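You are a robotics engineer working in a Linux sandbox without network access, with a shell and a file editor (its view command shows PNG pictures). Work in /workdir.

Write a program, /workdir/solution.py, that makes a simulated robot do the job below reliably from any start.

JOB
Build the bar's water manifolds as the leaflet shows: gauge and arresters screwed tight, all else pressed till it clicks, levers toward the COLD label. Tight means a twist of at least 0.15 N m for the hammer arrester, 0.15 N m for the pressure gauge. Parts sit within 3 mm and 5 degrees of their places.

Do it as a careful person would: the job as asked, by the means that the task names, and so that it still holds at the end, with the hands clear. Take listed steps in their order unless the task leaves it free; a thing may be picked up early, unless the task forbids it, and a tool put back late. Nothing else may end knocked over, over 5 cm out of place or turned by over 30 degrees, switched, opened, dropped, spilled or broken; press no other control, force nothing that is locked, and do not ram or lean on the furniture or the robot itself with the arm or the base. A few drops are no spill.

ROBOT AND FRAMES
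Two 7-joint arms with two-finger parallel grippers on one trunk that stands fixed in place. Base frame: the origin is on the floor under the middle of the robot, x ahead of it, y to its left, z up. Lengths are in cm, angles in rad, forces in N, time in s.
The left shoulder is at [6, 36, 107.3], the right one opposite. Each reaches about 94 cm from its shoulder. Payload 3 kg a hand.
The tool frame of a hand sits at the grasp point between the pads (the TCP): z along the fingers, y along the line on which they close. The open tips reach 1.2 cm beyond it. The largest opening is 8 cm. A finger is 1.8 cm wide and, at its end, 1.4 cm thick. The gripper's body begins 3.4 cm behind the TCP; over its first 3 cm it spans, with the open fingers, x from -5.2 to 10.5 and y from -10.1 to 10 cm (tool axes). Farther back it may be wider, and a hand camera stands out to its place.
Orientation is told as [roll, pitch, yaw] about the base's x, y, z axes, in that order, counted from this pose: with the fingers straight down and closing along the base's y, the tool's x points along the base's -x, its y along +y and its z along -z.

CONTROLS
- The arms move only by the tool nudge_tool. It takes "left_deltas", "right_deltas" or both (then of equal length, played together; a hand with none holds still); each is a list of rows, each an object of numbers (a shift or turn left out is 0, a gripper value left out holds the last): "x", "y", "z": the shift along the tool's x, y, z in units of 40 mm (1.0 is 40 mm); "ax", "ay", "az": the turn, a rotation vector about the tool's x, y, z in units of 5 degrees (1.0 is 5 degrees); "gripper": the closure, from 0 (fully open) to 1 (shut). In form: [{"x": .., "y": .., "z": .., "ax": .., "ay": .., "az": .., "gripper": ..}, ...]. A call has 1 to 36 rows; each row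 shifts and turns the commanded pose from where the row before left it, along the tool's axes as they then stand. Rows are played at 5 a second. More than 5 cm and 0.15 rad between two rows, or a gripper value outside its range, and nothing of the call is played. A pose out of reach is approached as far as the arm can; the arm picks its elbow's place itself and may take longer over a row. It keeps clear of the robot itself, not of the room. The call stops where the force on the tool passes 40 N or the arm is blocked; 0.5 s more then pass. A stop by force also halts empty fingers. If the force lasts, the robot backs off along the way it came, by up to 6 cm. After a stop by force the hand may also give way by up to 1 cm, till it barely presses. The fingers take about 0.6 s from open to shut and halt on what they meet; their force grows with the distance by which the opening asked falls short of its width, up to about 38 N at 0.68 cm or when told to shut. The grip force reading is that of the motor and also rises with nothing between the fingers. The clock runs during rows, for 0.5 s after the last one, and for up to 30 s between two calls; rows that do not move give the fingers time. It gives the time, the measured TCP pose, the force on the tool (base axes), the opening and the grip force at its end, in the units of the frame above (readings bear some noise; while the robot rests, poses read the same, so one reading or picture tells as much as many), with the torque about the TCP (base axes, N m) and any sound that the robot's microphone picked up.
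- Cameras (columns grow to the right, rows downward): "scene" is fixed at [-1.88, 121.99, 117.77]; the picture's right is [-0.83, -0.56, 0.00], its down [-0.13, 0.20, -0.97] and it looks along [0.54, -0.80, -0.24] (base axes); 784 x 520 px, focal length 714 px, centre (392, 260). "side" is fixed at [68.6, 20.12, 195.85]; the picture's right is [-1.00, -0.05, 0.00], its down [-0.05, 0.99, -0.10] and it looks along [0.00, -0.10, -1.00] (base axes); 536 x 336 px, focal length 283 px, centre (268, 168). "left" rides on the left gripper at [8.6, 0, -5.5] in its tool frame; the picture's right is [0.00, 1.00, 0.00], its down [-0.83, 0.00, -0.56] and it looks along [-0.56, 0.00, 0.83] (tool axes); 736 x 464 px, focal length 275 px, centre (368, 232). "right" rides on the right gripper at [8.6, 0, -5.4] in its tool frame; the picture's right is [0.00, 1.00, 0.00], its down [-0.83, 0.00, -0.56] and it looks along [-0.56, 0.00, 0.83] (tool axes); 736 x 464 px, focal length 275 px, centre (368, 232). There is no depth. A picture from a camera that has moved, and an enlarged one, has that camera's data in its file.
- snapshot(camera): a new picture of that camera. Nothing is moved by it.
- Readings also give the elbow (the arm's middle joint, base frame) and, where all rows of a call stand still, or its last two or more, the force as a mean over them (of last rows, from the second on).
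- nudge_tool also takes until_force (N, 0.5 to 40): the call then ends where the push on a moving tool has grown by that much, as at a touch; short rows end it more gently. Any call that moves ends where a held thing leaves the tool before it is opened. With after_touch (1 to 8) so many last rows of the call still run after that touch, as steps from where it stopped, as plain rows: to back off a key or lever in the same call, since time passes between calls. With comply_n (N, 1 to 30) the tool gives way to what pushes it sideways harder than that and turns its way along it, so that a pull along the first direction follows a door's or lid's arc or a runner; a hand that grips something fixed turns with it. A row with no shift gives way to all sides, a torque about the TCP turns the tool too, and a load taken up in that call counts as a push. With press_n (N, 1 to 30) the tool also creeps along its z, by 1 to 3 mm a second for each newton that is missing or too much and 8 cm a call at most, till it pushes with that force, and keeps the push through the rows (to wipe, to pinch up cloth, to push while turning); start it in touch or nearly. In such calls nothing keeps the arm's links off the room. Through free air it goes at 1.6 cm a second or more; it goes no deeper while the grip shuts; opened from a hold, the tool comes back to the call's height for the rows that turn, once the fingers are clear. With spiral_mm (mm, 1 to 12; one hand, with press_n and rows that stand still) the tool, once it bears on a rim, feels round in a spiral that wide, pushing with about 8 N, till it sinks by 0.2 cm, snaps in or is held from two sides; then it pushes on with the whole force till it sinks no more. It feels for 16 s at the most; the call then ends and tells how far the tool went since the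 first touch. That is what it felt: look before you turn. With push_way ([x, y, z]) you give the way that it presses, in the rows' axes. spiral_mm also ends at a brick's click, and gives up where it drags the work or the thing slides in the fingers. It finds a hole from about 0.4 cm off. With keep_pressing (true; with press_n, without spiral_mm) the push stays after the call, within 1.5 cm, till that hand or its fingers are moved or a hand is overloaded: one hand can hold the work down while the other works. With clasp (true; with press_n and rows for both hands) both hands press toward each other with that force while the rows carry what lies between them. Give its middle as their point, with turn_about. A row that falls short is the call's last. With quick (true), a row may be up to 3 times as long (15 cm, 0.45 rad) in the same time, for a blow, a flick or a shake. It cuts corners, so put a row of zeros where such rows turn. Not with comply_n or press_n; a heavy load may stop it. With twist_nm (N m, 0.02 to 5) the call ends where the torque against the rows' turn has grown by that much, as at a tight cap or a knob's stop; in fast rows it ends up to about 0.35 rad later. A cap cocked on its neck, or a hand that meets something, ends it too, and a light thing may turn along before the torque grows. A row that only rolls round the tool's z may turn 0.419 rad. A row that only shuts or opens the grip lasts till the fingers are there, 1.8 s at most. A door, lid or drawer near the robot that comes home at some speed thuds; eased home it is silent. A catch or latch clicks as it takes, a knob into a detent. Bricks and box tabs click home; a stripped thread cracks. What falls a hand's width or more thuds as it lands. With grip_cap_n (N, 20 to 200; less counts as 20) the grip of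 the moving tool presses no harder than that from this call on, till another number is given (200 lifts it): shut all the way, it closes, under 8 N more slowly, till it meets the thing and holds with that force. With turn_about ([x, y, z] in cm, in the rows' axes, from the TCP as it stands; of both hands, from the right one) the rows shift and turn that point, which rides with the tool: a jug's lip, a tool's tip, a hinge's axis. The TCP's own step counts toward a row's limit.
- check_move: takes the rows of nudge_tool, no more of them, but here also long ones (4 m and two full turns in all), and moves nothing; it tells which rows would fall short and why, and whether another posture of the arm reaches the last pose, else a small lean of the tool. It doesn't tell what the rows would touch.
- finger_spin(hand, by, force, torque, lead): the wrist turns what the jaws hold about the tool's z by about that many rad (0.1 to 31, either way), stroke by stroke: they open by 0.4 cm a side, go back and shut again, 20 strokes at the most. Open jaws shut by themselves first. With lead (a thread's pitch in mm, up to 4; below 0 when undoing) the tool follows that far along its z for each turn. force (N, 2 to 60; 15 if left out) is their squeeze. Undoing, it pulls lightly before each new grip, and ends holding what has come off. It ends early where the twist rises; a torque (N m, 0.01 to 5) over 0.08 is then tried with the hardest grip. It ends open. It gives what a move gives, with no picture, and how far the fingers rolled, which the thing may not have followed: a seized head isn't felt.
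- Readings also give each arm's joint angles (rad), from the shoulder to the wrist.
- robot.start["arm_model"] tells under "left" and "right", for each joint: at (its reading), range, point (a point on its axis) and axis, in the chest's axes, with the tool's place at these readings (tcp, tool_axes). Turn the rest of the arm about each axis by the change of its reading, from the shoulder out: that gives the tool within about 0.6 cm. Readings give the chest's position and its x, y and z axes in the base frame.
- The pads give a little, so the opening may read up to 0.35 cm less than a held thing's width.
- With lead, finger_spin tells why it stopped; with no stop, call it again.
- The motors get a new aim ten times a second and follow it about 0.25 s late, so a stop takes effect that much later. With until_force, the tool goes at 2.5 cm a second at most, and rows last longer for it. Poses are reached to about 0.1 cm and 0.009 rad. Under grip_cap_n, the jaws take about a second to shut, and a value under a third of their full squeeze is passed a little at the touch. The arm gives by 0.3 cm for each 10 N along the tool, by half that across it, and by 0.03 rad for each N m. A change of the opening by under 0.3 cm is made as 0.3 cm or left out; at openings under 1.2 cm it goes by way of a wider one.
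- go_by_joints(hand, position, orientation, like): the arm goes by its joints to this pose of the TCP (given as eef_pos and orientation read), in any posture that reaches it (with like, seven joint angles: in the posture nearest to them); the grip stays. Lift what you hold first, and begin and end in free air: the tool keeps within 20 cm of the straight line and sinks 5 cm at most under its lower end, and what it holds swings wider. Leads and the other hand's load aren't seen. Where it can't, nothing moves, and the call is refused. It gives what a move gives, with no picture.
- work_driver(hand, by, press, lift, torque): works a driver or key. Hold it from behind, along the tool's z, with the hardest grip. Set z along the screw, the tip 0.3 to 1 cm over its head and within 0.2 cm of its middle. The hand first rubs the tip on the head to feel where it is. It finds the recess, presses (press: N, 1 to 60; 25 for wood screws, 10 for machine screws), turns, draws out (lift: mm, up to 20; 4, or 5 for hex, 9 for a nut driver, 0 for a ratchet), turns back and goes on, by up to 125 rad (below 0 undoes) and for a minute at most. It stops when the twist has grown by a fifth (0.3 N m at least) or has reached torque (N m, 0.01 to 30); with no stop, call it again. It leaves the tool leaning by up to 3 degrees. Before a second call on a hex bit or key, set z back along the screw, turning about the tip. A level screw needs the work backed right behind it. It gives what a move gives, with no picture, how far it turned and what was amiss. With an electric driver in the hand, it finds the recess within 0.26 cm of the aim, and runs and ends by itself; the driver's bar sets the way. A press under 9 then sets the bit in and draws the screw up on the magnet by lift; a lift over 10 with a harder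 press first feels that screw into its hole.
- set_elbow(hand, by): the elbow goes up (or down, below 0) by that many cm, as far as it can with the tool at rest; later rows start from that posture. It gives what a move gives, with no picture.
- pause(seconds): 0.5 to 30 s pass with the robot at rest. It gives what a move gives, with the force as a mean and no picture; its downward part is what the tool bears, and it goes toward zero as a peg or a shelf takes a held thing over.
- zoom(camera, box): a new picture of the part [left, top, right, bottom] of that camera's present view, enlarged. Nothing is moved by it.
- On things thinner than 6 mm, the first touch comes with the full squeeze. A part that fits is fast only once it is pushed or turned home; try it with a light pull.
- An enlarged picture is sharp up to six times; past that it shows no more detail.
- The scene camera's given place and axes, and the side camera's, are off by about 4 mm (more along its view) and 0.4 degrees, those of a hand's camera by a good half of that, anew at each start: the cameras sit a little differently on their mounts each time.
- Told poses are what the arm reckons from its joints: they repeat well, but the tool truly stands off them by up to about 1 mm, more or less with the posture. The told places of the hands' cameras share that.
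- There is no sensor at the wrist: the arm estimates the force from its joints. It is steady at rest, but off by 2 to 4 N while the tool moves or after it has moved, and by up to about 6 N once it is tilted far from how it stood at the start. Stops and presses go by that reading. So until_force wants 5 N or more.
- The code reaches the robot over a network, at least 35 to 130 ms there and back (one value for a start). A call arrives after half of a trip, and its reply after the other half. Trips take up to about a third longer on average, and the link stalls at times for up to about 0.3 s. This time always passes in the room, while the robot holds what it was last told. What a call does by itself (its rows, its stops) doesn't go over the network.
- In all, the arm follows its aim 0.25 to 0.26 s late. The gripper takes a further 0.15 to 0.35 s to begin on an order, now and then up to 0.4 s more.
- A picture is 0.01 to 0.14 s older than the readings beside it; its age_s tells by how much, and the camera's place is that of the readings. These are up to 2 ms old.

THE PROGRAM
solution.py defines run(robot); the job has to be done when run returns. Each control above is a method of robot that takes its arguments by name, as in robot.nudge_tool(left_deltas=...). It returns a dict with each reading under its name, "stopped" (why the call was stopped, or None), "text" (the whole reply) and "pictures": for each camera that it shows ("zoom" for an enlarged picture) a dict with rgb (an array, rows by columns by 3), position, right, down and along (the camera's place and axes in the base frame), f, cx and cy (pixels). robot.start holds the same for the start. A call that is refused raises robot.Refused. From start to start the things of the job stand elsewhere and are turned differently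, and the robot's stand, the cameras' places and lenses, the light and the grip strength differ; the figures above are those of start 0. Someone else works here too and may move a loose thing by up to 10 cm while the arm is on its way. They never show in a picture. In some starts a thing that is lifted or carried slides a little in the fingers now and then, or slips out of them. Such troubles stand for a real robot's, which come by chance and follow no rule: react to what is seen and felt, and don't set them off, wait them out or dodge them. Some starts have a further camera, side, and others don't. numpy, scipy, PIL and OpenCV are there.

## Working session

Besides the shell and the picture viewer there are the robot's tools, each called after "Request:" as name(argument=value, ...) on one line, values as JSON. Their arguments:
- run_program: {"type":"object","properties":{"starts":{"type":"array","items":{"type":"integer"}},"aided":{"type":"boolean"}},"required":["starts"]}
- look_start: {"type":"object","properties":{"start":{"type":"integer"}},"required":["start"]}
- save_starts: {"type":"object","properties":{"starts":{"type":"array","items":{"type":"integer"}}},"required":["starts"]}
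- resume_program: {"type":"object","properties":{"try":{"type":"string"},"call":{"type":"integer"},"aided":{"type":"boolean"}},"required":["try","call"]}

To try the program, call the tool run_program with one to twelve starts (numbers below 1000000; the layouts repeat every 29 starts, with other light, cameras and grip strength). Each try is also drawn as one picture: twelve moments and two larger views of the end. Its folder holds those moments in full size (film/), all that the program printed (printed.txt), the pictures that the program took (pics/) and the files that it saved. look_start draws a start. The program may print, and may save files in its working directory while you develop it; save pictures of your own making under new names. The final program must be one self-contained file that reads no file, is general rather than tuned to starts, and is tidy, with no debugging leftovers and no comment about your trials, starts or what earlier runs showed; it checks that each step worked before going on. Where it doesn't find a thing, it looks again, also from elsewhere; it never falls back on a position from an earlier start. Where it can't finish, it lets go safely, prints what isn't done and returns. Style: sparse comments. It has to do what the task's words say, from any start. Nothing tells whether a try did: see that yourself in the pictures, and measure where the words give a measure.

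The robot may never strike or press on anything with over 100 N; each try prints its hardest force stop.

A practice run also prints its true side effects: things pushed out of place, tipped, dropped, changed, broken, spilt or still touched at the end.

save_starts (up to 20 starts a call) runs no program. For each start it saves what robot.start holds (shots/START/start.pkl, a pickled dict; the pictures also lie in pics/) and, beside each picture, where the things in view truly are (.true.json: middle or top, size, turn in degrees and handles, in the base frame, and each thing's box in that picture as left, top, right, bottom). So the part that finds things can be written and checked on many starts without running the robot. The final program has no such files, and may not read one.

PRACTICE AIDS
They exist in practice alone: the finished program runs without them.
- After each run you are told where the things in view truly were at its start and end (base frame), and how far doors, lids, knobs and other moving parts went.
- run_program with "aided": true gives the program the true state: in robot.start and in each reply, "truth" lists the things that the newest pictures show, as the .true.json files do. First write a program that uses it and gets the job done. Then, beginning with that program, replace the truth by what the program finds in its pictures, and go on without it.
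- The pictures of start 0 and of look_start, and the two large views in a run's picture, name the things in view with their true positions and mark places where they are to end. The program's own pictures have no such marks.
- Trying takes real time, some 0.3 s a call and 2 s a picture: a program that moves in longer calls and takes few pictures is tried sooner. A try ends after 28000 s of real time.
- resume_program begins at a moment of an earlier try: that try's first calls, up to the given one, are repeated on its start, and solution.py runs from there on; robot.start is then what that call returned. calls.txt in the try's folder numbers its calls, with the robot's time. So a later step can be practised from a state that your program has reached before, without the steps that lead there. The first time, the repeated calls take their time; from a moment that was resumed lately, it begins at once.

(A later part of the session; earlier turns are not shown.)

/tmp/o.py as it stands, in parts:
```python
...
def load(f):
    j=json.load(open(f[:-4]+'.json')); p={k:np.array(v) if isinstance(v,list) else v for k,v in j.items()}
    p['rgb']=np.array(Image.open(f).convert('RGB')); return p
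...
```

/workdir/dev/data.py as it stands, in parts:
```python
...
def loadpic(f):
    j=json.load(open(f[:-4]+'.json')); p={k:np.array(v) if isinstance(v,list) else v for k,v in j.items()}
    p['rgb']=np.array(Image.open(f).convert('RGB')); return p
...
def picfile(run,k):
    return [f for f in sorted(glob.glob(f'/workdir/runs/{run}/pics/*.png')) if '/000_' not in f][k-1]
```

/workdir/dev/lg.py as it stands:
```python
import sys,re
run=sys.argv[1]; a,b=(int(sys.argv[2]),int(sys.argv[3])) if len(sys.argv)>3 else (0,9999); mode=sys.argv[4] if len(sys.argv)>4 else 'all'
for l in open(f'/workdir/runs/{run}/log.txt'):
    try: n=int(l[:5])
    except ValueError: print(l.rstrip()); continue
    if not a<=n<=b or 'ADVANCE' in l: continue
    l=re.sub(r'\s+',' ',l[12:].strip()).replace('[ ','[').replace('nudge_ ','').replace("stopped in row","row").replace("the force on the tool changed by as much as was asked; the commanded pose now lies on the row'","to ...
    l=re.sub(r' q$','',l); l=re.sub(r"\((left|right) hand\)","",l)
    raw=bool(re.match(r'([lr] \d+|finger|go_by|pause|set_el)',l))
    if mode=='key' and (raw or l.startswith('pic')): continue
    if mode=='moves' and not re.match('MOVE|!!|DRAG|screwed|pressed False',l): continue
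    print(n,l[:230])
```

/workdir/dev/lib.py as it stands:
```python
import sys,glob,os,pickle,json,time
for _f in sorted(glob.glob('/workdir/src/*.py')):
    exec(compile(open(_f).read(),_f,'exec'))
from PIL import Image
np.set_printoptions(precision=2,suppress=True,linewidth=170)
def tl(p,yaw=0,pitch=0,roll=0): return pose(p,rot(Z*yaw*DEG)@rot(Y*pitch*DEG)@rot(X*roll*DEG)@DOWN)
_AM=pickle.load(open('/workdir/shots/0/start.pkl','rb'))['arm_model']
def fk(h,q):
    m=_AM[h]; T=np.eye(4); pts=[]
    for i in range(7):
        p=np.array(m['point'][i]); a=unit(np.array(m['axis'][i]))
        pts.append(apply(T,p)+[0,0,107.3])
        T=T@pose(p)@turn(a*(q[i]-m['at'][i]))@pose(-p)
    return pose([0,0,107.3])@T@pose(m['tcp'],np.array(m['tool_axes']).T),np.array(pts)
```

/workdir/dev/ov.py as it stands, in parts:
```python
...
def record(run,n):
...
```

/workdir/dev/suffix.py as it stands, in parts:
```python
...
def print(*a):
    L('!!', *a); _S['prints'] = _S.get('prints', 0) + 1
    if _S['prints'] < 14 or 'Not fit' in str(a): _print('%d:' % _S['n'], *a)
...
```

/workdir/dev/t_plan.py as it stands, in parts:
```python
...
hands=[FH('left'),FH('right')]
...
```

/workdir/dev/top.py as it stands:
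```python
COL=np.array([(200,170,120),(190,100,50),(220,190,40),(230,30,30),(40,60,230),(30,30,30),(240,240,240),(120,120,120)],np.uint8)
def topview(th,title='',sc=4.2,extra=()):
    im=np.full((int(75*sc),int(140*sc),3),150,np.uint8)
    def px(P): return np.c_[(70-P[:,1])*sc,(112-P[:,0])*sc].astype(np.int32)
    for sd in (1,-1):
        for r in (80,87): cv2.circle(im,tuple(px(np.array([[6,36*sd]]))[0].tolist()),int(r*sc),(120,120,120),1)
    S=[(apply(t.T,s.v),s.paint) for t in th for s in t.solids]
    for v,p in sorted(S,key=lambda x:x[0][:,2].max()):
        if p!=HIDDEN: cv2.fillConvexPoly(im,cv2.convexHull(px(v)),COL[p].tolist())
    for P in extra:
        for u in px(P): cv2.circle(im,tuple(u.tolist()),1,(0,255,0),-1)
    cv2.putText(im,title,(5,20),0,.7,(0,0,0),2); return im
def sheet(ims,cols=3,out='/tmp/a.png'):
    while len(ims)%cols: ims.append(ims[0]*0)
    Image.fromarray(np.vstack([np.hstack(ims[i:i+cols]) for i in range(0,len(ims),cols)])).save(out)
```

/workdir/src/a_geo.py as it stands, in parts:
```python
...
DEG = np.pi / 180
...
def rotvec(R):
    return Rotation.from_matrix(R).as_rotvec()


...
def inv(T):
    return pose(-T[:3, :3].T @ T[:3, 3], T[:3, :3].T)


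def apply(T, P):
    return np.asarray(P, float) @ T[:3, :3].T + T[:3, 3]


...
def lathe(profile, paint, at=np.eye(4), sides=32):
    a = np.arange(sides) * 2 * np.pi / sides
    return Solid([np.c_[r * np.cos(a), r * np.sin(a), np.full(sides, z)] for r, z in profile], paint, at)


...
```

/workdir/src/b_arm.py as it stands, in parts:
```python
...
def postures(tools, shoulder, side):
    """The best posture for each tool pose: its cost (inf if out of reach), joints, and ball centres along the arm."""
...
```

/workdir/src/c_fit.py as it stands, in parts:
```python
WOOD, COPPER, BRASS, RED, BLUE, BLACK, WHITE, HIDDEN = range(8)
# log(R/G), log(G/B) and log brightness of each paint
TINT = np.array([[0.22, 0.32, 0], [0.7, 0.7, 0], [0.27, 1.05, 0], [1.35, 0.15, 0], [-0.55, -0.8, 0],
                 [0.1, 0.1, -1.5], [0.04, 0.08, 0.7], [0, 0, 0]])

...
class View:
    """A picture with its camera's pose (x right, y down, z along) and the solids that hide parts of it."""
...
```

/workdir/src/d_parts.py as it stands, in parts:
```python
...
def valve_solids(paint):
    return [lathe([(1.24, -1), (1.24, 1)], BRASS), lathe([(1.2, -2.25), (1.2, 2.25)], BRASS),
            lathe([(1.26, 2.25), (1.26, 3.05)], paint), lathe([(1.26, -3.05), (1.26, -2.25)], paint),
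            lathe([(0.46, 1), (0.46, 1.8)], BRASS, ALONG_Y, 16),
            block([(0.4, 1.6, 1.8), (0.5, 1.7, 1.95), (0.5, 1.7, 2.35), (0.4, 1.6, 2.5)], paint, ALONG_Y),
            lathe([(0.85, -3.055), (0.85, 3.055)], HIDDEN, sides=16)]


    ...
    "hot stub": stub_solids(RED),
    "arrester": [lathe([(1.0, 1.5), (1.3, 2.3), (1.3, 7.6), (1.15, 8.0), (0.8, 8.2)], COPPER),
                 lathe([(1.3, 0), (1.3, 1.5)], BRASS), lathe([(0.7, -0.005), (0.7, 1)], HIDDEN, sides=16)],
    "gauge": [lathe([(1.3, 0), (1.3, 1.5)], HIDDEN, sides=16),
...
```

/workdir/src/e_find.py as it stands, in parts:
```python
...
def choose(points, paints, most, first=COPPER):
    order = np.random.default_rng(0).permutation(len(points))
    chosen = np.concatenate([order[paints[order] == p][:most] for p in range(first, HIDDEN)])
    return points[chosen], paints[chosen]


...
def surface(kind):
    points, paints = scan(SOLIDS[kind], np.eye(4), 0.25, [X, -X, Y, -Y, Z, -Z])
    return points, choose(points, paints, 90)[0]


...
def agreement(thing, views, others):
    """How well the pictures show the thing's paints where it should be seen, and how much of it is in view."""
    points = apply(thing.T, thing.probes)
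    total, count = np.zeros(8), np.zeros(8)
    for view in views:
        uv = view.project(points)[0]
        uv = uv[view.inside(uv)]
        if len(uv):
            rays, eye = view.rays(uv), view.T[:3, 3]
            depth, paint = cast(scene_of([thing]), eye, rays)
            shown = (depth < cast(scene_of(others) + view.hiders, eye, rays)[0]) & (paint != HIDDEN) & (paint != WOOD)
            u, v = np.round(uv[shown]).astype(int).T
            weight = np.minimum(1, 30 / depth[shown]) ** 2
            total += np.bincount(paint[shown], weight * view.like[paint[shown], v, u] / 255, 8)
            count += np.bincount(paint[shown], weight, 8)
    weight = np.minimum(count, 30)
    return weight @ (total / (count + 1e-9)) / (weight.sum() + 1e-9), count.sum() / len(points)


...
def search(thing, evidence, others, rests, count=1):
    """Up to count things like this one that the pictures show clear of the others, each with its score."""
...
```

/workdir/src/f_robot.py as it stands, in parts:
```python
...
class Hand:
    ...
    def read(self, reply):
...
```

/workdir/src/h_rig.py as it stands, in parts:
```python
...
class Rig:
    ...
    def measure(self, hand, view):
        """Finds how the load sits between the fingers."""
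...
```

View /tmp/a.png

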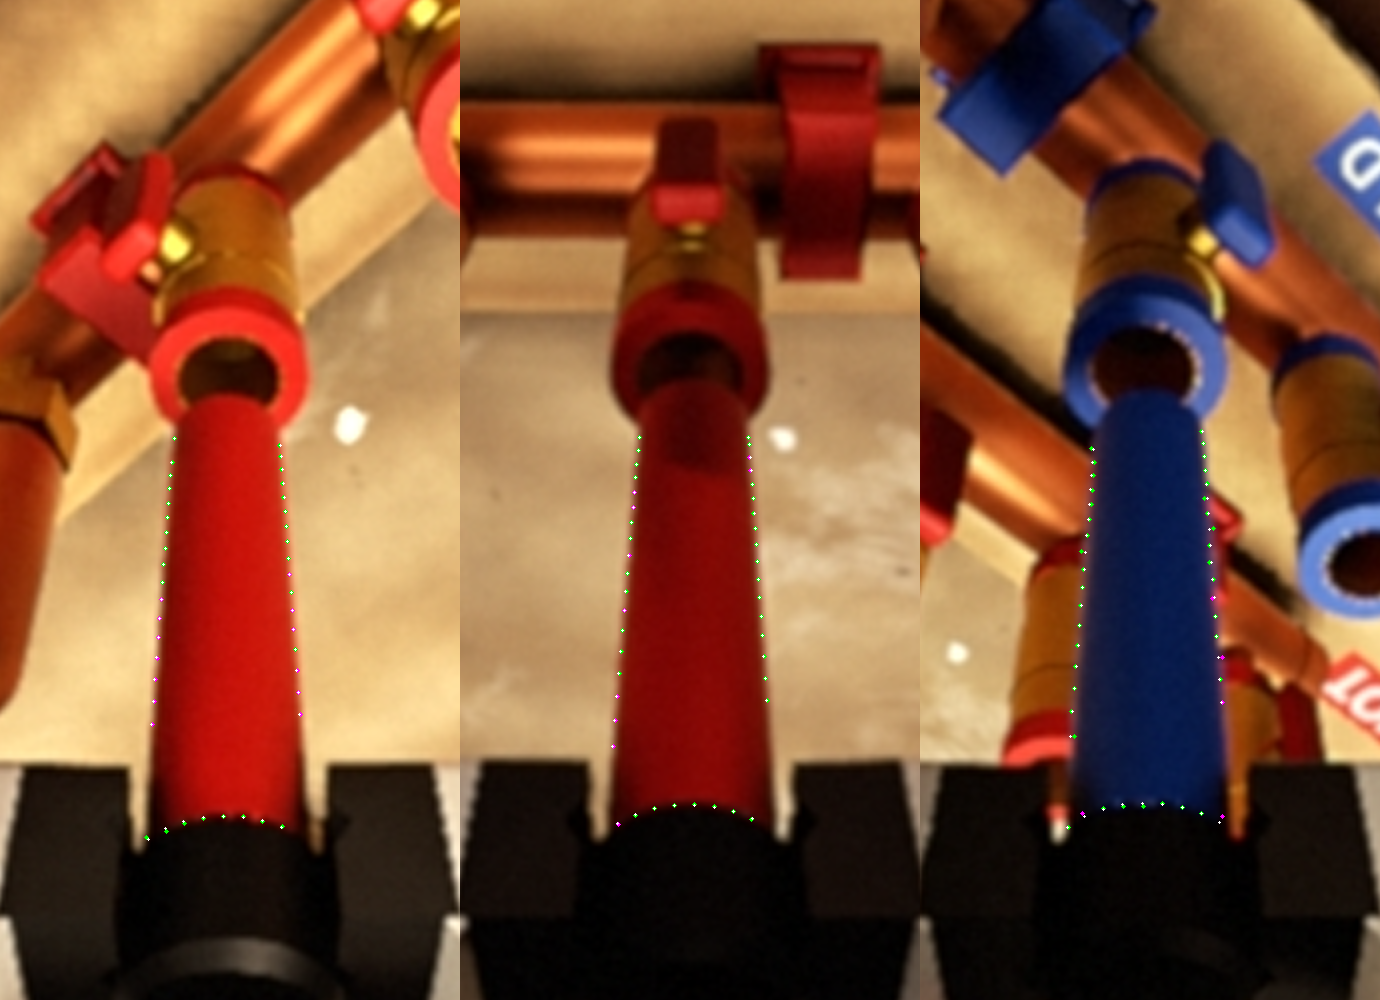

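```bash
cd /workdir; cat > dev/ent.py <<'E'
import sys,re,glob,collections
for d in sorted(sum((glob.glob(f'/workdir/runs/{a}_*') for a in sys.argv[1:]),[])):
    out=collections.defaultdict(list); k=None
    for l in open(d+'/log.txt'):
        m=re.search(r'MOVE (\w)\w+ (?:\w+ )?(\w+) \[.*-> \[(.*)\]',l)
        if m: k=m[2]; fit=float(m[3].split()[-1])>75.7 and (k!='valve' or float(m[3].split()[-1])>80); fit and out[k].append('|'+m[1])
        if k and fit:
            m=re.search(r'lower: height (\S+)',l)
            if m: out[k].append(m[1])
            if 'spiral' in l: out[k].append('sp'+re.sub(r'\s','',re.search(r"touch': (\[.*?\])",l)[1]) if "touch': " in l else 'sp?')
            m=re.search(r'(pressed \w+|screwed) height (\S+)',l)
            if m: out[k].append({'pressed True':'ok','pressed False':'FAIL','screwed':'ok'}[m[1]]+m[2])
    print(d.split('/')[-1])
    for k,v in out.items(): print('  ',k,' '.join(v))
E
python dev/ent.py 022; python dev/lg.py 022_start2 110 182 key | grep -v "locate board" | cut -c1-170;  python dev/lg.py 022_start2 117 126 all | cut -c1-200
```

```text
022_start1
   manifold |l 0.18 ok0.05 |l 0.17 ok0.03
   gauge |l 0.69 ok-0.11
   arrester |r 0.65 ok0.00 |r 0.58 ok-0.24
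   valve |l 1.27 ok0.05 |l 1.88 sp[0.03,-0.05,-0.65] ok-0.09 |l 1.00 ok-0.18 |l 0.51 ok-0.08 |l 1.03 ok0.01 |l 0.60 ok-0.10
   stub |r 1.96 sp[-0.07,-0.01,-0.2] 1.96 sp[-0.05,0.01,-0.14] 1.96 sp[-0.1,0.0,-0.16] -0.04 |l 2.01 sp[-0.38,0.34,-2.05] ok-0.22 |r 0.15 ok-0.09 |r -0.05 |l |l 1.99 sp[-0.1,-0.14,-1.89] ok-0.06 |r -0.04 |r |r -0.06 |l |l |l 1.95 sp[-0.05,0.04,-0.21] FAIL1.30 -0.46 |l |l |l 1.96 sp[0.08,0.01,-0.17] 1.94 sp[-0.07,-0.05,-0.2] FAIL-1.26 0.00 |l
022_start10
   manifold |l 0.18 ok0.01 |l -0.01 |l 0.20 ok0.07
   gauge |r 0.66 ok0.03
   arrester |r 0.67 ok0.00 |l |l 1.39 sp[-0.32,0.29,-0.61] ok0.45
   valve |l |l 1.10 ok-0.06 |l 1.26 ok0.15 |l 1.23 ok0.02 |l 1.18 ok-0.00 |l 1.11 ok-0.03 |l -0.01 FAIL-0.61 |l 1.29 ok0.08
   stub |r 0.31 ok0.06 |r |r 1.98 sp[-0.03,0.08,-1.77] ok0.04 |r |r 0.23 ok0.06 |r 0.15 ok0.01 |r |r 0.19 ok0.06 |r 0.19 ok0.03
022_start15
   manifold |r 0.20 ok0.03 |l 0.02 |l 0.19 ok0.04
   gauge |r 0.66 ok0.31
   arrester |l |l 0.69 ok0.05 |r 1.28 sp[-0.49,0.02,-0.64] ok0.28
   valve |l 1.18 ok-0.08 |l 1.06 ok-0.05 |l 1.06 ok-0.06 |l 1.06 ok-0.02 |l 1.83 sp[-0.01,0.01,-0.67] ok-0.06 |l 1.27 ok-0.41
   stub |r 0.15 ok-0.02 |r 0.12 ok-0.04 |r 0.14 ok-0.01 |r 2.03 sp[0.48,-0.13,-1.93] ok-0.07 |r 2.02 sp[-0.04,-0.04,-0.19] ok-0.18 |r 0.09 ok-0.05
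022_start2
   manifold |r 0.12 ok0.01 |r 0.15 ok0.03
   gauge |r 0.65 ok-0.20
   arrester |r |r |r |r 0.66 ok-0.26 |r |r 1.26 sp[-0.52,-0.09,-0.56] ok0.14
   valve |l 1.89 sp[-0.09,0.01,-0.68] ok0.03 |l 1.18 ok0.11 |l 1.22 ok0.10 |l 1.08 ok0.11 |l 1.27 ok0.09 |r 1.13 ok-0.07
   stub |r 0.53 ok0.34 |r 0.25 ok0.00 |r 0.16 ok0.02 |r 0.23 ok-0.02 |r |r 0.11 ok-0.00 |r 0.26 ok-0.01
111 lower: height -0.09
113 MOVE right arrester [54.07 -22.11 78.05] -> [72.71 -17.86 80.4 ] lean 0>0 skew 0 cost 0.0
115 locate arrester [0.62, 0.71, 0.61] [53.95 -21.97 78.05] moved [-0.13 0.15 0. ] 115.5 TRUE [0.15 0.07 0. ] tilt 0/0
115 !! the arrester has been moved
115 MOVE right arrester [53.95 -21.97 78.05] -> [64.74 -18.53 80.4 ] lean 0>0 skew 0 cost 0.0
117 locate arrester [0.71] [53.98 -21.98 78.05] moved [0.03 -0.01 0. ] 14.0 TRUE [0.12 0.08 0. ] tilt 0/0
117 !! the arrester has been moved
117 MOVE right arrester [53.98 -21.98 78.05] -> [72.71 -17.86 80.4 ] lean 0>0 skew 0 cost 0.0
119 locate arrester [0.75] [53.94 -21.96 78.05] moved [-0.04 0.01 0. ] 9.6 TRUE [0.16 0.06 0. ] tilt 0/0
124 !! the arrester slipped out of the right hand
130 locate arrester [0.11, 1.07, 0.38, 0.49] [48.98 -11.05 75.28] moved [-9.16 10.06 1.27] 122.2 TRUE [0.07 0.06 0.02] tilt 90/90
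130 MOVE left arrester [48.98 -11.05 75.28] -> [52. -2. 74.] lean 30>60 skew 0 cost 4.0
133 locate arrester [1.07] [49.04 -11.07 75.28] moved [0.04 0.05 0. ] 1.0 TRUE [0.01 0.08 0.02] tilt 90/90
139 in hand [1.14] [-0.04 -0.08 0.02] [-0.01 -0.19 -1.85] TRUE [-0.13 0.01 0.14] tilt 1/2
141 lower: height -0.01
143 MOVE right arrester [51.95 -1.94 78.05] -> [72.71 -17.86 80.4 ] lean 0>0 skew 0 cost 0.0
146 locate arrester [0.91] [51.68 -2.01 78.05] moved [-0.27 -0.06 0. ] 10.3 TRUE [0.12 0.11 0. ] tilt 0/0
152 in hand [1.02] [-0.18 0.03 0.05] [0.39 2.18 -0.26] TRUE [0.09 0.03 0.12] tilt 0/2
154 lower: height 0.66
154 entered: height 0.66 off [0.03 -0.1 ]
156 screwed height -0.26
158 MOVE right hot stub [72.02 -34.14 79.2 ] -> [54. -22. 74.] lean 0>0 skew 0 cost 1.5
160 locate hot stub [0.97] [71.99 -34.14 79.2 ] moved [-0.03 0. 0. ] 1.3 TRUE [0.11 0.04 -0. ] tilt 0/0
166 in hand [1.1] [-0.06 0.04 0. ] [-0.25 -0.43 0.11] TRUE [0.1 0. 0.04] tilt 1/0
168 lower: height -0.01
170 MOVE right arrester [84.99 -28.03 75.28] -> [54.02 4.49 75.28] lean 15>15 skew 0 cost 8.9
172 locate arrester [0.01, 0.4, 0.45] LOST [84.99 -28.03 75.28] moved [0. 0. 0.] 0.0 TRUE [-12.43 10.2 9.22] tilt 0/90
172 !! the arrester is not where it was
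176 locate arrester [0.02, 1.0] [80.67 -35.13 75.28] moved [-4.04 -7.45 0. ] 6.4 TRUE [-8.1 17.29 9.22] tilt 0/90
176 MOVE right cold stub [72.56 -40.12 79.2 ] -> [56. -30. 74.] lean 0>0 skew 0 cost 1.6
178 locate cold stub [1.0] [72.56 -40.07 79.2 ] moved [-0. 0.05 0. ] 0.3 TRUE [0.14 -0.03 -0. ] tilt 0/0
117 pic 29 right
117 locate arrester [0.71] [53.98 -21.98 78.05] moved [0.03 -0.01 0. ] 14.0 TRUE [0.12 0.08 0. ] tilt 0/0
117 !! the arrester has been moved
117 MOVE right arrester [53.98 -21.98 78.05] -> [72.71 -17.86 80.4 ] lean 0>0 skew 0 cost 0.0
118 r 16 [54.06, -22.01, 85.63] F [0.3, -1.8, -1.0] w 7.98 q [0.25 0.24 0.04 2.4 -0.01 0.5 -1.33]
119 pic 30 right
119 locate arrester [0.75] [53.94 -21.96 78.05] moved [-0.04 0.01 0. ] 9.6 TRUE [0.16 0.06 0. ] tilt 0/0
120 r 5 [53.99, -22.04, 84.59] F [-0.8, -1.3, -0.5] w 3.99
121 r 9 {uf: 9} [53.91, -21.94, 80.59] F [-0.5, -1.6, -0.8] w 3.99 q [0.26 0.37 0.02 2.39 -0.02 0.39 -1.5 ]
122 r 1 [53.93, -21.94, 80.61] F [-0.4, -1.2, -0.4] w 2.55
123 r 4 [53.89, -21.93, 84.1] F [-0.1, -1.2, -1.6] w 2.55
124 r 12 [62.12, -20.21, 90.63] F [-1.7, -1.3, -1.3] w 0.0 q [0.24 0.33 0.03 2.09 -0.01 0.73 -1.46] HEARD thud STOP row 6 : the held thing left the tool; the commanded pose is now the measured one
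124 !! the arrester slipped out of the right hand
125 r 1 [62.11, -20.2, 90.61] F [-1.0, -1.6, -1.2] w 1.48
126 r 3 [62.12, -20.22, 94.66] F [-0.2, -1.3, -0.6] w 1.48
```

```bash
cd /workdir; cat > /tmp/t2.py <<'E'
exec(open('/workdir/dev/ov.py').read().split("if __name__")[0])
def centre(k): P=surface(k)[0]; return (P.min(0)+P.max(0))/2
for run in sys.argv[2:]:
  last=-9
  for m in pickle.load(open(f'/workdir/runs/{run}/meas.pkl','rb')):
    first=m['n']-last>6; last=m['n']
    if not any(k in m['kind'] for k in sys.argv[1].split(',')) or not first: continue
    T=m['pose']@m['held']
    tr=m['truth']; tr=tr['things'] if isinstance(tr,dict) else tr
    c=apply(T,centre(m['kind'])); o=[x for x in tr if m['kind'].split()[-1] in x['name'].split()[-1]]
    x=min(o,key=lambda x:np.linalg.norm(c-x['centre'])) if o else None
    r,h,v,p,m=record(run,m['n']); r.measure(h,v); D=h.held@inv(m['held'])
    R=m['pose'][:3,:3]; ok=x and np.linalg.norm(c-x['centre'])<2
    print(run[9:],m['n'],m['kind'][-6:],'lean %.0f'%(np.arccos(-R[2,2])/DEG),'T',*(((x['centre']-c)@R,x['tilt']) if ok else ('-',)),'M',(apply(m['pose']@h.held,centre(m['kind']))-c)@R,(rotvec(D[:3,:3])/DEG).round(1))
E
python /tmp/t2.py arrester,gauge 022_start1 022_start2 022_start10 022_start15;  python /tmp/t2.py valve 022_start10 022_start15 | tr -s ' '
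```

```text
1 100 gauge lean 0 T - M [0.   0.04 0.01] [ 0.4 -0.4  0.1]
1 116 rester lean 48 T - M [ 0.05  0.05 -0.03] [-0.3 -1.5  0.8]
1 129 rester lean 0 T - M [-0.13  0.02 -0.06] [ 0.1 -1.1 -0.2]
1 143 rester lean 72 T [-0.04 -0.07 -0.07] 0 M [ 0.17  0.05 -0.05] [-0.1  0.8  0.1]
1 155 rester lean 0 T [ 0.02  0.16 -0.06] 0 M [-0.04  0.04  0.03] [-0.3  1.6  0. ]
2 95 gauge lean 0 T - M [0.01 0.03 0.08] [ 0.3 -0.2  0. ]
2 109 rester lean 54 T [ 0.01 -0.12 -0.01] 0 M [0.07 0.04 0.01] [-0.   1.  -0.5]
2 139 rester lean 60 T [ 0.06 -0.14 -0.08] 1 M [-0.04 -0.01  0.01] [-0.  -0.2 -1.9]
2 152 rester lean 0 T [-0.16 -0.04 -0.07] 0 M [-0.09  0.01  0.05] [ 0.4  2.2 -0.3]
2 196 rester lean 0 T - M [0.   0.03 0.19] [-0.  -2.2  0.3]
2 208 rester lean 48 T - M [0.05 0.05 0.  ] [-0.2  2.   0.3]
2 222 rester lean 0 T - M [ 0.08 -0.   -0.01] [0.6 2.6 0.1]
10 111 gauge lean 0 T - M [ 0.02  0.   -0.04] [ 0.1  0.  -0.1]
10 125 rester lean 54 T [-0.03 -0.1   0.11] 1 M [-0.04 -0.03  0.22] [ 0.1 -1.1  0.3]
10 137 rester lean 0 T [-0.18 -0.01  0.05] 1 M [-0.11  0.03  0.09] [-0.5  0.9 -0.1]
10 151 rester lean 48 T - M [0.1  0.01 0.  ] [-0.   0.5 -0.2]
10 166 rester lean 0 T - M [ 0.15  0.03 -0.04] [-0.3  3.  -0.2]
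15 102 gauge lean 0 T - M [-0.01  0.06 -0.02] [-0.   0.2 -0.1]
15 117 rester lean 48 T [-0.07  0.07  0.02] 1 M [-0.03 -0.02 -0.02] [ 0.1 -1.2 -1.5]
15 131 rester lean 0 T [-0.11  0.04 -0.03] 1 M [-0.07  0.06 -0.03] [ 0.  -0.6  0.2]
15 145 rester lean 54 T - M [0.   0.01 0.03] [-0.1 -1.4 -0.1]
15 158 rester lean 0 T - M [ 0.22  0.07 -0.05] [-0.4  4.4  0.2]
10 89 valve lean 54 T [-0.08 0.13 0.04] 1 M [-0.04 0.08 0. ] [-0.4 -0.8 1. ]
10 195 valve lean 60 T [-0.13 -0.01 0.01] 0 M [ 0. 0.04 -0.02] [-0.1 0.1 -0.1]
10 208 valve lean 0 T [-0.11 0.09 -0.08] 0 M [-0.08 0.03 -0. ] [-0.1 -0.1 0.4]
10 222 valve lean 66 T [0.07 0.01 0.01] 1 M [0.17 0.03 0. ] [-0.1 2.8 0.1]
10 237 valve lean 0 T [-0.04 0.07 -0.06] 1 M [ 0.02 0.04 -0.03] [-0.1 -0.5 0.5]
10 263 valve lean 0 T [-0.09 -0.05 -0.01] 90 M [-0.03 0.01 -0.04] [ 0. -0.4 0.5]
10 276 valve lean 60 T [-0.03 -0.02 0.07] 1 M [ 0.02 0.04 -0. ] [-0.1 0.1 -0.1]
10 289 valve lean 0 T [-0.14 0.04 0. ] 1 M [-0.02 0.04 -0.04] [-0.2 -0.4 -0.7]
10 302 valve lean 54 T [-0.16 0.01 0.05] 0 M [-0.11 0.02 0.08] [ 0.2 -1. 0.5]
10 316 valve lean 0 T [-0.06 0.07 -0.04] 0 M [-0.01 0.05 0.01] [-0.1 0.2 0.9]
10 329 valve lean 0 T [ 0.05 0.07 -0.08] 90 M [ 0.06 0.07 -0.06] [ 0. -0.7 -0.7]
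10 341 valve lean 48 T [-0.04 -0.03 0.15] 1 M [ 0.01 -0.03 0.08] [ 0.3 0.1 -1.2]
10 355 valve lean 0 T [ 0.04 0.07 -0.09] 1 M [ 0.04 0.05 -0.06] [-0.2 -0.1 1.5]
10 369 valve lean 0 T [-0.04 -0.06 -0.03] 90 M [-0.04 0.02 0.01] [-0.3 0.3 -0. ]
10 381 valve lean 60 T [ 0.02 -0.08 0.08] 180 M [0.13 0.04 0. ] [-0.1 0.6 -0. ]
10 393 valve lean 0 T [-0.13 0.03 -0.11] 180 M [-0.07 0.04 -0.08] [-0. -0.6 1.1]
10 426 valve lean 30 T [-0. 0.08 -0.12] 89 M [-0.02 0.03 -0.07] [-0.1 0. -0.1]
10 438 valve lean 66 T [ 0.02 -0.03 0.04] 0 M [0.1 0.04 0.09] [-0.1 1.9 -0.1]
10 450 valve lean 0 T [-0.1 0.07 -0.02] 0 M [-0.03 0.02 0.03] [-0.1 -0.2 -0.3]
15 177 valve lean 48 T [-0.07 0.1 0.11] 0 M [-0.09 0.03 0.07] [ 0. -0.1 0.6]
15 190 valve lean 0 T [-0.01 -0.03 0.03] 0 M [-0.01 0.05 0. ] [-0.1 0.2 0.5]
15 203 valve lean 54 T [-0.06 0.08 0.02] 1 M [-0. 0.03 0.03] [-0. 1. -0.3]
15 216 valve lean 0 T [ 0.01 -0.03 0.03] 0 M [0.02 0.06 0.06] [-0.2 -0.3 1.4]
15 229 valve lean 54 T [-0.07 0.14 -0.03] 0 M [-0.01 0.03 0.02] [0.1 0.2 0.4]
15 242 valve lean 0 T [ 0.01 0.02 -0.02] 0 M [ 0.07 0.06 -0.01] [-0.2 0.4 1.1]
15 255 valve lean 48 T [ 0.02 0.06 -0.03] 1 M [-0.04 0.02 -0.01] [ 0.2 0.5 -0. ]
15 268 valve lean 0 T [-0.02 0.06 -0.04] 0 M [ 0.04 0.06 -0.03] [ 0. -0.2 1.2]
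15 281 valve lean 20 T [-0.01 0.01 0.04] 90 M [0.02 0.06 0.05] [0.1 0.2 0.1]
15 294 valve lean 48 T [ 0.05 0.11 -0. ] 0 M [0.02 0.04 0.03] [-0.1 0.4 0.3]
15 307 valve lean 0 T [-0.1 -0.03 -0.06] 0 M [ 0. 0.06 -0.03] [-0.1 0. 1.4]
15 321 valve lean 0 T [-0.09 -0.02 -0.1 ] 90 M [-0. 0.03 -0.05] [-0. -0. 0.4]
15 333 valve lean 66 T [-0.1 0.1 0.04] 1 M [0.06 0.03 0.12] [-0.1 3.3 0.4]
15 347 valve lean 1 T [-0.07 -0.03 -0.01] 1 M [ 0.01 0.02 -0. ] [ 0.3 -0.3 1.2]
```

```bash
cd /workdir; python dev/ov.py 022_start15:158 022_start10:166 022_start2:222 022_start15:131; python -c "
from PIL import Image
i=Image.open('/tmp/a.png'); i.resize((i.width*4//5,i.height*4//5),Image.LANCZOS).save('/tmp/a.png')"
```

```text
022_start15:158 [ 0.03  0.05 -0.05] [-0.37  4.36  0.16]
022_start10:166 [ 0.02  0.02 -0.04] [-0.3   2.99 -0.15]
022_start2:222 [-0.03  0.02 -0.01] [0.63 2.59 0.14]
022_start15:131 [-0.04  0.06 -0.03] [ 0.01 -0.61  0.15]
```

View /tmp/a.png

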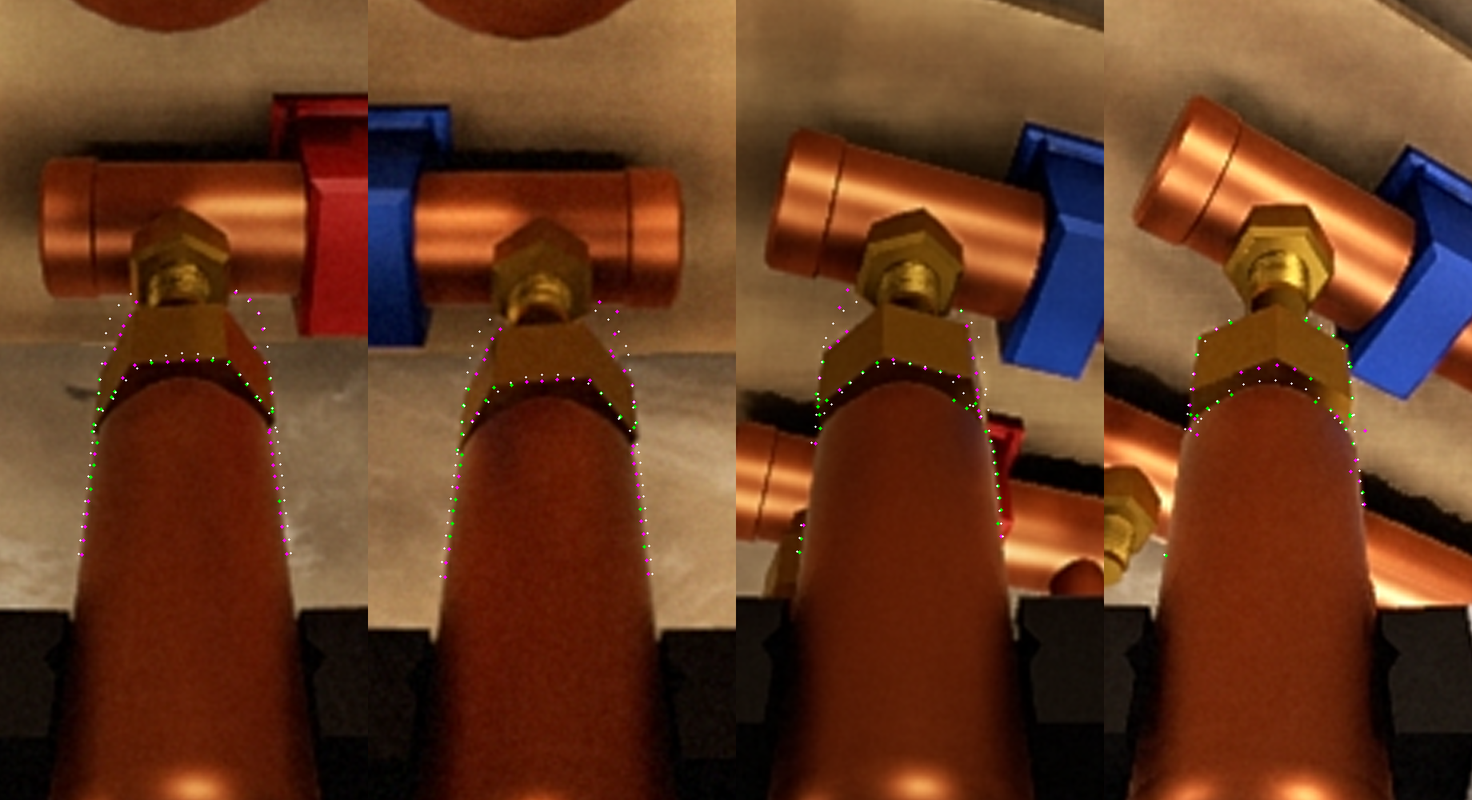

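```bash
cd /workdir; cat > dev/sub.py <<'E'
def sub(f,a,b):
    import glob
    f=glob.glob('/workdir/src/'+f+'_*.py')[0] if len(f)==1 else f
    s=open(f).read(); assert s.count(a)==1,(f,a,s.count(a)); open(f,'w').write(s.replace(a,b))
E
python - <<'E'
exec(open('/workdir/dev/sub.py').read())
sub('c',"WHITE, HIDDEN = range(8)","WHITE, DARK, HIDDEN = range(9)")
sub('c',"[0.04, 0.08, 0.7], [0, 0, 0]])","[0.04, 0.08, 0.7], [0.4, 0.3, -1.3], [0, 0, 0]])")
sub('e',"range(first, HIDDEN)","range(first, DARK)")
sub('e',"(paint != HIDDEN) & (paint != WOOD)","(paint < DARK) & (paint > WOOD)")
sub('d',"lathe([(0.85, -3.055), (0.85, 3.055)], HIDDEN, sides=16)]","lathe([(0.85, -3.055), (0.85, 3.055)], DARK)]")
sub('d','''[lathe([(1.0, 1.5), (1.3, 2.3), (1.3, 7.6), (1.15, 8.0), (0.8, 8.2)], COPPER),
                 lathe([(1.3, 0), (1.3, 1.5)], BRASS),''','''[lathe([(0.9, 1.5), (1.26, 2.4), (1.26, 7.6), (1.15, 8.0), (0.8, 8.2)], COPPER),
                 lathe([(1.29, 1.49), (1.29, 1.51)], COPPER), lathe([(1.29, 0), (1.29, 1.5)], BRASS),
                ''')
E
python /tmp/t2.py arrester 022_start1 022_start2 022_start10 022_start15 | tr -s ' '; python /tmp/t2.py stub 022_start1 022_start15 | tr -s ' '
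cat > /tmp/t3.py <<'E'
exec(open('/workdir/dev/t_plan.py').read().split("if __name__")[0])
import re
for run in sys.argv[1:]:
  rows=[]
  for l in open(f'/workdir/runs/{run}/log.txt'):
    m=re.search(r'nudge_ ([lr]) .* q \[(.*?)\]',l)
    if m and 'until_force' in l:
        h=hands[m[1]=='r']; q=np.array(m[2].split(),float); T,P=fk(h.name,q)
        c,qm,b=postures(T[None],h.shoulder,h.side)
        rows.append((b[0,7,2]-P[3,2],np.linalg.norm(b[0,1]-P[5]),int(l[:5]),q,qm[0],np.arccos(-T[2,2])/DEG))
  print(run,'elbow lower by',np.percentile([r[0] for r in rows],[10,50,90,100]),'wrist off',np.percentile([r[1] for r in rows],[50,90,100]))
  for r in sorted(rows,key=lambda r:-r[1])[:2]: print('   ',r)
E
python /tmp/t3.py 022_start1 022_start2 022_start10 022_start15 | sed 's/np.float64//g; s/array//g'| tr -s ' '
```

```text
1 116 rester lean 48 T - M [ 0.06 0.05 -0.14] [-0.2 2. 0.5]
1 129 rester lean 0 T - M [-0.3 0.02 -0.1 ] [ 0.1 -6.4 0.1]
1 143 rester lean 72 T [-0.04 -0.07 -0.07] 0 M [ 0.21 0.05 -0.06] [-0.1 1.1 0.1]
1 155 rester lean 0 T [ 0.02 0.16 -0.06] 0 M [-0.01 0.06 -0.01] [-0.7 -0.4 0. ]
2 109 rester lean 54 T [ 0.01 -0.12 -0.01] 0 M [ 0.09 0.03 -0.08] [-0.1 2. 0.5]
2 139 rester lean 60 T [ 0.06 -0.14 -0.08] 1 M [ 0.19 -0.01 -0.18] [-0. -0.7 -1.9]
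2 152 rester lean 0 T [-0.16 -0.04 -0.07] 0 M [-0.05 0.02 -0.03] [ 0.4 -1.4 0.1]
2 196 rester lean 0 T - M [0.02 0.04 0.17] [ 0. -2.3 0.3]
2 208 rester lean 48 T - M [ 0.04 0.04 -0. ] [-0.1 2.1 0.4]
2 222 rester lean 0 T - M [-0.05 0.01 -0.03] [ 0.3 -1.4 0.2]
10 125 rester lean 54 T [-0.03 -0.1 0.11] 1 M [ 0.04 -0.03 -0.01] [0.1 1.6 0. ]
10 137 rester lean 0 T [-0.18 -0.01 0.05] 1 M [-0.06 0.02 0.01] [-0.3 -1.9 0.1]
10 151 rester lean 48 T - M [ 0.08 0.02 -0.05] [-0.1 3.1 0.5]
10 166 rester lean 0 T - M [-0.01 0.03 -0.04] [ 0. -1.2 -0. ]
15 117 rester lean 48 T [-0.07 0.07 0.02] 1 M [ 0. 0.02 -0.15] [-0.1 3. -1. ]
15 131 rester lean 0 T [-0.11 0.04 -0.03] 1 M [-0.14 0.03 0. ] [ 0. -0.1 -0.1]
15 145 rester lean 54 T - M [ 0.02 0.02 -0.03] [-0. 1.1 -0.6]
15 158 rester lean 0 T - M [ 0.04 0.05 -0.07] [-0.3 -1.6 -0.1]
1 331 t stub lean 0 T [-0.01 -0.12 -0.08] 0 M [-0.1 0.01 -0.02] [ 0.1 0. -0.1]
1 364 t stub lean 0 T [0. 0.07 0.15] 0 M [-0.02 0.05 0.1 ] [-0.4 -0.6 -0.1]
1 379 d stub lean 0 T [ 0.09 0.06 -0.03] 0 M [-0.07 0.04 0.08] [-0.1 -0.1 -0. ]
1 395 d stub lean 0 T [-0.1 -0.04 -0.06] 0 M [-0.14 0.04 0.02] [-0.1 -0.6 0.5]
1 410 d stub lean 0 T [ 0.02 0.05 -0.01] 1 M [-0.02 0.05 0.07] [-0.4 -0.3 -0. ]
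1 428 t stub lean 12 T [ 0.1 0.01 -0.02] 0 M [-0.09 0.04 0.09] [-0.1 -1.1 0.1]
1 445 t stub lean 0 T [-0.11 0.12 -0.05] 1 M [-0.12 0.09 0.06] [-0.7 -0.5 -0.2]
1 462 t stub lean 0 T [ 0.1 0.1 -0.03] 1 M [-0.03 0.08 0.04] [-0.8 -0.2 -0.2]
1 479 t stub lean 4 T [ 0.3 -0. -0.7] 1 M [-0.08 -0.04 0.05] [ 0.5 -2.2 0. ]
1 495 t stub lean 0 T [ 0.12 -0.02 -0.08] 0 M [0. 0.04 0.02] [-0.2 0. -0. ]
1 516 t stub lean 1 T [ 0.02 -0.08 -1.5 ] 2 M [-0.04 -0.05 -1.42] [ 0.6 -2.2 0.2]
15 368 d stub lean 0 T [0.13 0.12 0.03] 1 M [ 0.07 0. -0.03] [ 0.5 -0.4 -0.4]
15 381 t stub lean 0 T [-0.05 0.08 0.07] 0 M [-0.01 0.05 0.01] [-0.1 -0.4 0.1]
15 394 d stub lean 0 T [ 0.09 0.13 -0.01] 0 M [ 0.09 0.08 -0.07] [-0.5 -0.3 -0.4]
15 407 t stub lean 0 T [0.08 0.09 0.03] 1 M [ 0.11 0.02 -0.05] [ 0.4 -0.3 -0.1]
15 421 d stub lean 0 T [-0.03 0.08 -0.02] 0 M [ 0.02 0.08 -0.08] [ 0. -0.9 -0.2]
15 435 t stub lean 12 T [0.2 0.06 0. ] 1 M [ 0.07 -0. 0.01] [ 0.5 -0.6 -0.5]
022_start1 elbow lower by [ 3.57 5.57 12.2 20.88] wrist off [1.57 4.07 5.1 ]
 ((13.846656409190786), (5.095642721393816), 381, ([ 2.86, -0.87, -1.89, 1.91, -0.94, 1.13, 0.59]), ([ 0.86, 0.36, -0.07, 1.98, 0.03, 0.82, 0. ]), (0.8945375788627519))
 ((12.627334003661417), (5.0932132501272145), 466, ([-0.85, 0.74, 1.38, 2.16, -0.95, 0.97, -2.36]), ([ 0.35, 0.18, 0.09, 2.23, -0.05, 0.66, -2.95]), (4.596729871106254))
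022_start2 elbow lower by [ 3.18 6. 11.45 18.65] wrist off [ 1.34 6.74 11.08]
 ((3.212468618538125), (11.081598419340265), 302, ([ 0.87, 0.7 , -0.64, 2.34, 1.83, 0.21, -1.16]), ([ 0.17, 0.53, -0.14, 2.58, 0.1 , -0.26, 0.2 ]), (18.048830749192152))
 ((-6.094024094614667), (10.94944449006861), 250, ([ 0.83, 0.5 , -0.55, 2.47, 1.69, 0.69, -2.59]), ([-0.82, 0.75, 0.78, 2.62, -0.31, -0.07, -1.25]), (29.858462223633236))
022_start10 elbow lower by [1.08 5.3 7.27 8.53] wrist off [ 1.3 3.92 14.43]
 ((-11.512077971885759), (14.433196565532608), 415, ([-0.22, 0.48, 0.26, 2.27, 2. , 0.5 , -2.72]), ([-1. , 0.95, 0.8 , 2.44, -0.54, -0.36, -0.8 ]), (47.87060388873769))
 ((-22.129010334011554), (11.416998299235434), 421, ([-0.49, 0.55, 0.43, 2.3 , 1.99, 0.7 , 0.24]), ([-1.3 , 1.34, 1.03, 2.47, -0.2 , -0.29, 1.65]), (60.43227199502376))
022_start15 elbow lower by [3.29 6.13 7.14 9.6 ] wrist off [1.21 2.02 3.91]
 ((1.986051390686498), (3.9106939061767383), 317, ([ 0.17, 0.49, 0.33, 2.45, -0.62, 0.27, 0.8 ]), ([ 0.61, 0.45, -0. , 2.49, -0.01, 0.2 , 0.35]), (0.2076379498365021))
 ((3.465782533183159), (2.9979964677278543), 98, ([ 0.18, 0.58, -0.37, 2.21, 0.5 , 0.43, -0.09]), ([-0.24, 0.53, -0.01, 2.23, 0.01, 0.38, 0.25]), (0.1005440894028835))/tmp/t3.py:10: RuntimeWarning: invalid value encountered in arccos
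  rows.append((b[0,7,2]-P[3,2],np.linalg.norm(b[0,1]-P[5]),int(l[:5]),q,qm[0],np.arccos(-T[2,2])/DEG))
```

```bash
cd /workdir; python dev/lg.py 022_start10 394 428 all | cut -c1-200; ls runs/022_start10 | grep -v state; ls runs/022_start10/film | head -20
```

```text
394 l 3 [66.92, 9.7, 88.3] F [-0.9, -0.2, -0.8] w 2.51
395 l 17 {uf: 6} [66.91, 9.65, 85.7] F [-0.7, -0.8, 0.8] w 2.51 q [0.06 0.65 0.39 1.76 -0.33 0.78 -3.01] STOP row 17 : touchs line, as far along as t
395 lower: height -0.01
395 entered: height -0.01 off [-0.09 0.01]
396 l 4 {'press_n': 28, 'push_way': [-0.01, -0.0, 1.0]} [66.96, 9.62, 85.69] F [-8.8, 3.2, 27.3] w 2.51
397 l 1 [66.97, 9.62, 85.68] F [-9.1, 3.4, 28.9] w 2.51
398 l 1 [66.98, 9.61, 85.67] F [-9.6, 3.6, 30.5] w 2.51
399 l 1 [67.09, 9.55, 85.1] F [-5.2, 2.2, 19.7] w 2.47
400 l 1 [67.09, 9.55, 85.1] F [-5.4, 3.1, 22.8] w 2.47
401 l 1 [67.09, 9.55, 85.1] F [-6.6, 3.6, 25.1] w 2.47
402 l 1 [67.09, 9.55, 85.1] F [-7.4, 4.0, 27.0] w 2.47
402 pressed False height -0.61
403 l 8 [66.89, 9.69, 88.56] F [0.1, -0.1, -2.7] w 2.47
403 !! the cold valve has to go the other way round
404 l 15 [59.81, 29.94, 80.76] F [-1.0, 0.5, -1.2] w 2.47 q [-0.21 0.46 0.29 2.24 -0.28 0.46 -3.05]
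405 l 17 {uf: 6} [59.86, 29.9, 78.77] F [0.6, 0.0, 0.3] w 2.47 q [-0.17 0.51 0.25 2.23 -0.29 0.42 -3.04] STOP row 7 : touchs line, as far along as th
406 l 1 [59.86, 29.9, 78.77] F [0.5, 0.1, 0.2] w 3.99
407 l 3 [59.92, 29.94, 82.71] F [-1.5, 0.6, -1.2] w 3.99
408 l 14 [63.66, 36.31, 91.73] F [-1.5, 0.4, -1.0] w 7.98 q [-0.14 0.29 0.14 2.11 -0.06 0.74 -2.06]
409 pic 76 left
410 l 22 [53.7, 26.21, 91.72] F [-0.5, -0.5, -0.6] w 7.98 q [0.21 0.07 -0. 2.44 -0. 0.64 0.73]
411 pic 77 left
411 locate cold valve [0.77] [60.35 30.3 76.51] moved [0.32 0.28 0. ] 13.7 TRUE [-0.25 -0.28 0.5 ] tilt 180/180
411 MOVE left cold valve [60.35 30.3 76.51] -> [64.13 31.77 75.25] lean 48>42 skew 0 cost 10.2
412 l 16 [59.76, 30.58, 84.8] F [-0.2, -1.4, -0.8] w 7.98 q [-0.25 0.35 0.29 2.33 1.87 0.5 -2.56]
413 pic 78 left
413 locate cold valve [1.06] [60.47 29.68 76.51] moved [0.12 -0.62 0. ] 0.7 TRUE [-0.37 0.34 0.5 ] tilt 180/180
414 l 4 [59.9, 29.82, 83.92] F [-0.4, -0.3, -1.1] w 3.99
415 l 9 {uf: 9} [60.02, 29.85, 80.13] F [-1.2, 0.0, 1.9] w 3.99 q [-0.22 0.48 0.26 2.27 2. 0.5 -2.72] STOP row 9 : touchs line, as far along as th
415 !! the fingers met something beside the cold valve
416 l 1 [60.01, 29.86, 80.14] F [-1.3, -0.1, 1.2] w 5.47
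417 l 3 [59.96, 29.89, 84.14] F [0.9, -0.6, -1.6] w 5.47
417 MOVE left cold valve [60.47 29.68 76.51] -> [64.07 31.74 75.25] lean 60>30 skew 0 cost 11.4
418 l 31 [59.93, 29.82, 84.65] F [-0.6, -2.1, 0.2] w 7.98 q [-0.5 0.41 0.47 2.35 2.04 0.66 0.33]
419 pic 79 left
419 locate cold valve [0.97] [60.12 29.99 76.51] moved [-0.36 0.32 0. ] 2.3 TRUE [-0.02 0.04 0.5 ] tilt 180/180
420 l 4 [59.54, 30.24, 83.71] F [-0.8, -0.1, 1.0] w 3.99
421 l 9 {uf: 9} [59.57, 30.27, 80.0] F [0.4, -1.9, 6.3] w 3.99 q [-0.49 0.55 0.43 2.3 1.99 0.7 0.24]
422 l 1 [59.65, 30.32, 80.11] F [0.5, -0.7, 8.2] w 2.39
423 l 4 [59.54, 30.32, 83.28] F [0.6, -1.5, -1.9] w 2.39
424 l 36 [65.46, 32.09, 90.11] F [-0.2, 0.3, -1.1] w 2.39 q [-0.42 0.52 0.46 1.84 0.07 1.06 -1.71]
425 l 15 [67.13, 32.56, 78.45] F [0.5, 0.0, -1.6] w 2.39 q [-0.38 0.98 0.52 1.42 -0.28 1.36 -2.7 ]
426 pic 80 left
426 in hand [1.04] [-0.02 0.02 -0.07] [-0.08 0.03 -0.07] TRUE [0.05 -0.03 0.04] tilt 89/90
427 l 4 [67.1, 32.5, 76.37] F [0.2, -0.8, -0.7] w 2.39
428 l 7 {uf: 5} [67.16, 32.52, 75.66] F [-1.3, -0.3, -0.6] w 2.39 q STOP row 6 : touchs line, as far along as th
428 lower: height 0.02
calls.txt
film
film.png
found.pkl
log.txt
meas.pkl
pics
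printed.txt
solution.py
00_0s.png
01_29s.png
02_78s.png
03_114s.png
04_143s.png
05_193s.png
06_369s.png
07_527s.png
08_733s.png
09_912s.png
10_1261s.png
11_1455s.png
```

```bash
cd /workdir; python - <<'E'
import re,glob,collections,numpy as np
S=collections.defaultdict(list)
for f in glob.glob('runs/022_*/log.txt'):
    pic=0
    for l in open(f):
        m=re.search(r'pic (\d+)',l)
        if m: pic=int(m[1])
        m=re.search(r'locate (.*?) \[(.*?)\].*?\[(.*?)\]',l)
        if m and 'LOST' not in l: S[m[1],round(float(m[3].split()[2])) if m[1]!='board' else 0].append((max(eval('['+m[2]+']')),f[9:-8],pic))
for k,v in sorted(S.items()): v.sort(); print(k,len(v),'median',v[len(v)//2][0],v[:3])
E
cat > /tmp/t4.py <<'E'
exec(open('/workdir/dev/data.py').read()); exec(open('/workdir/dev/top.py').read())
ims=[]
for a in sys.argv[1:]:
    run,k=a.split(':'); p=loadpic(picfile('022_'+run,int(k))); v=View(p)
    lab=v.like[1:].argmax(0)+1; lab[v.like[1:].max(0)<128]=0
    ims.append(np.vstack([p['rgb'][60:400,200:540],COL[lab][60:400,200:540]]))
Image.fromarray(np.hstack(ims)).save('/tmp/a.png')
E
```

```text
('arrester', 75) 12 median 1.05 [(0.71, 'start15', 27), (0.83, 'start2', 44), (0.85, 'start1', 27)]
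('arrester', 78) 14 median 0.84 [(0.71, 'start10', 31), (0.71, 'start2', 28), (0.71, 'start2', 29)]
('board', 0) 83 median 1.07 [(0.94, 'start1', 54), (0.95, 'start10', 75), (0.96, 'start1', 50)]
('cold manifold', 76) 4 median 1.05 [(0.97, 'start1', 15), (1.02, 'start10', 15), (1.05, 'start15', 15)]
('cold stub', 78) 4 median 1.16 [(1.07, 'start1', 72), (1.07, 'start2', 89), (1.16, 'start2', 86)]
('cold stub', 79) 13 median 1.19 [(1.0, 'start2', 42), (1.05, 'start1', 67), (1.06, 'start2', 80)]
('cold valve', 75) 21 median 1.15 [(1.06, 'start1', 41), (1.09, 'start10', 41), (1.09, 'start2', 62)]
('cold valve', 77) 17 median 1.06 [(0.77, 'start10', 77), (0.92, 'start2', 70), (0.97, 'start10', 79)]
('gauge', 76) 4 median 1.17 [(1.12, 'start1', 25), (1.16, 'start15', 25), (1.17, 'start2', 24)]
('hot manifold', 76) 10 median 1.11 [(0.91, 'start10', 21), (0.95, 'start2', 22), (0.98, 'start1', 17)]
('hot stub', 78) 11 median 1.06 [(0.89, 'start1', 76), (0.97, 'start1', 77), (1.0, 'start1', 85)]
('hot stub', 79) 12 median 1.14 [(0.97, 'start2', 37), (0.99, 'start1', 74), (1.07, 'start1', 59)]
('hot valve', 75) 15 median 1.09 [(0.88, 'start10', 56), (1.01, 'start2', 15), (1.02, 'start2', 72)]
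('hot valve', 77) 12 median 1.07 [(0.9, 'start1', 35), (0.98, 'start10', 58), (0.99, 'start2', 52)]
```

```bash
cd /workdir; python /tmp/t4.py start2:28 start10:31 start15:27 start2:44
```

```text
(no output)
```

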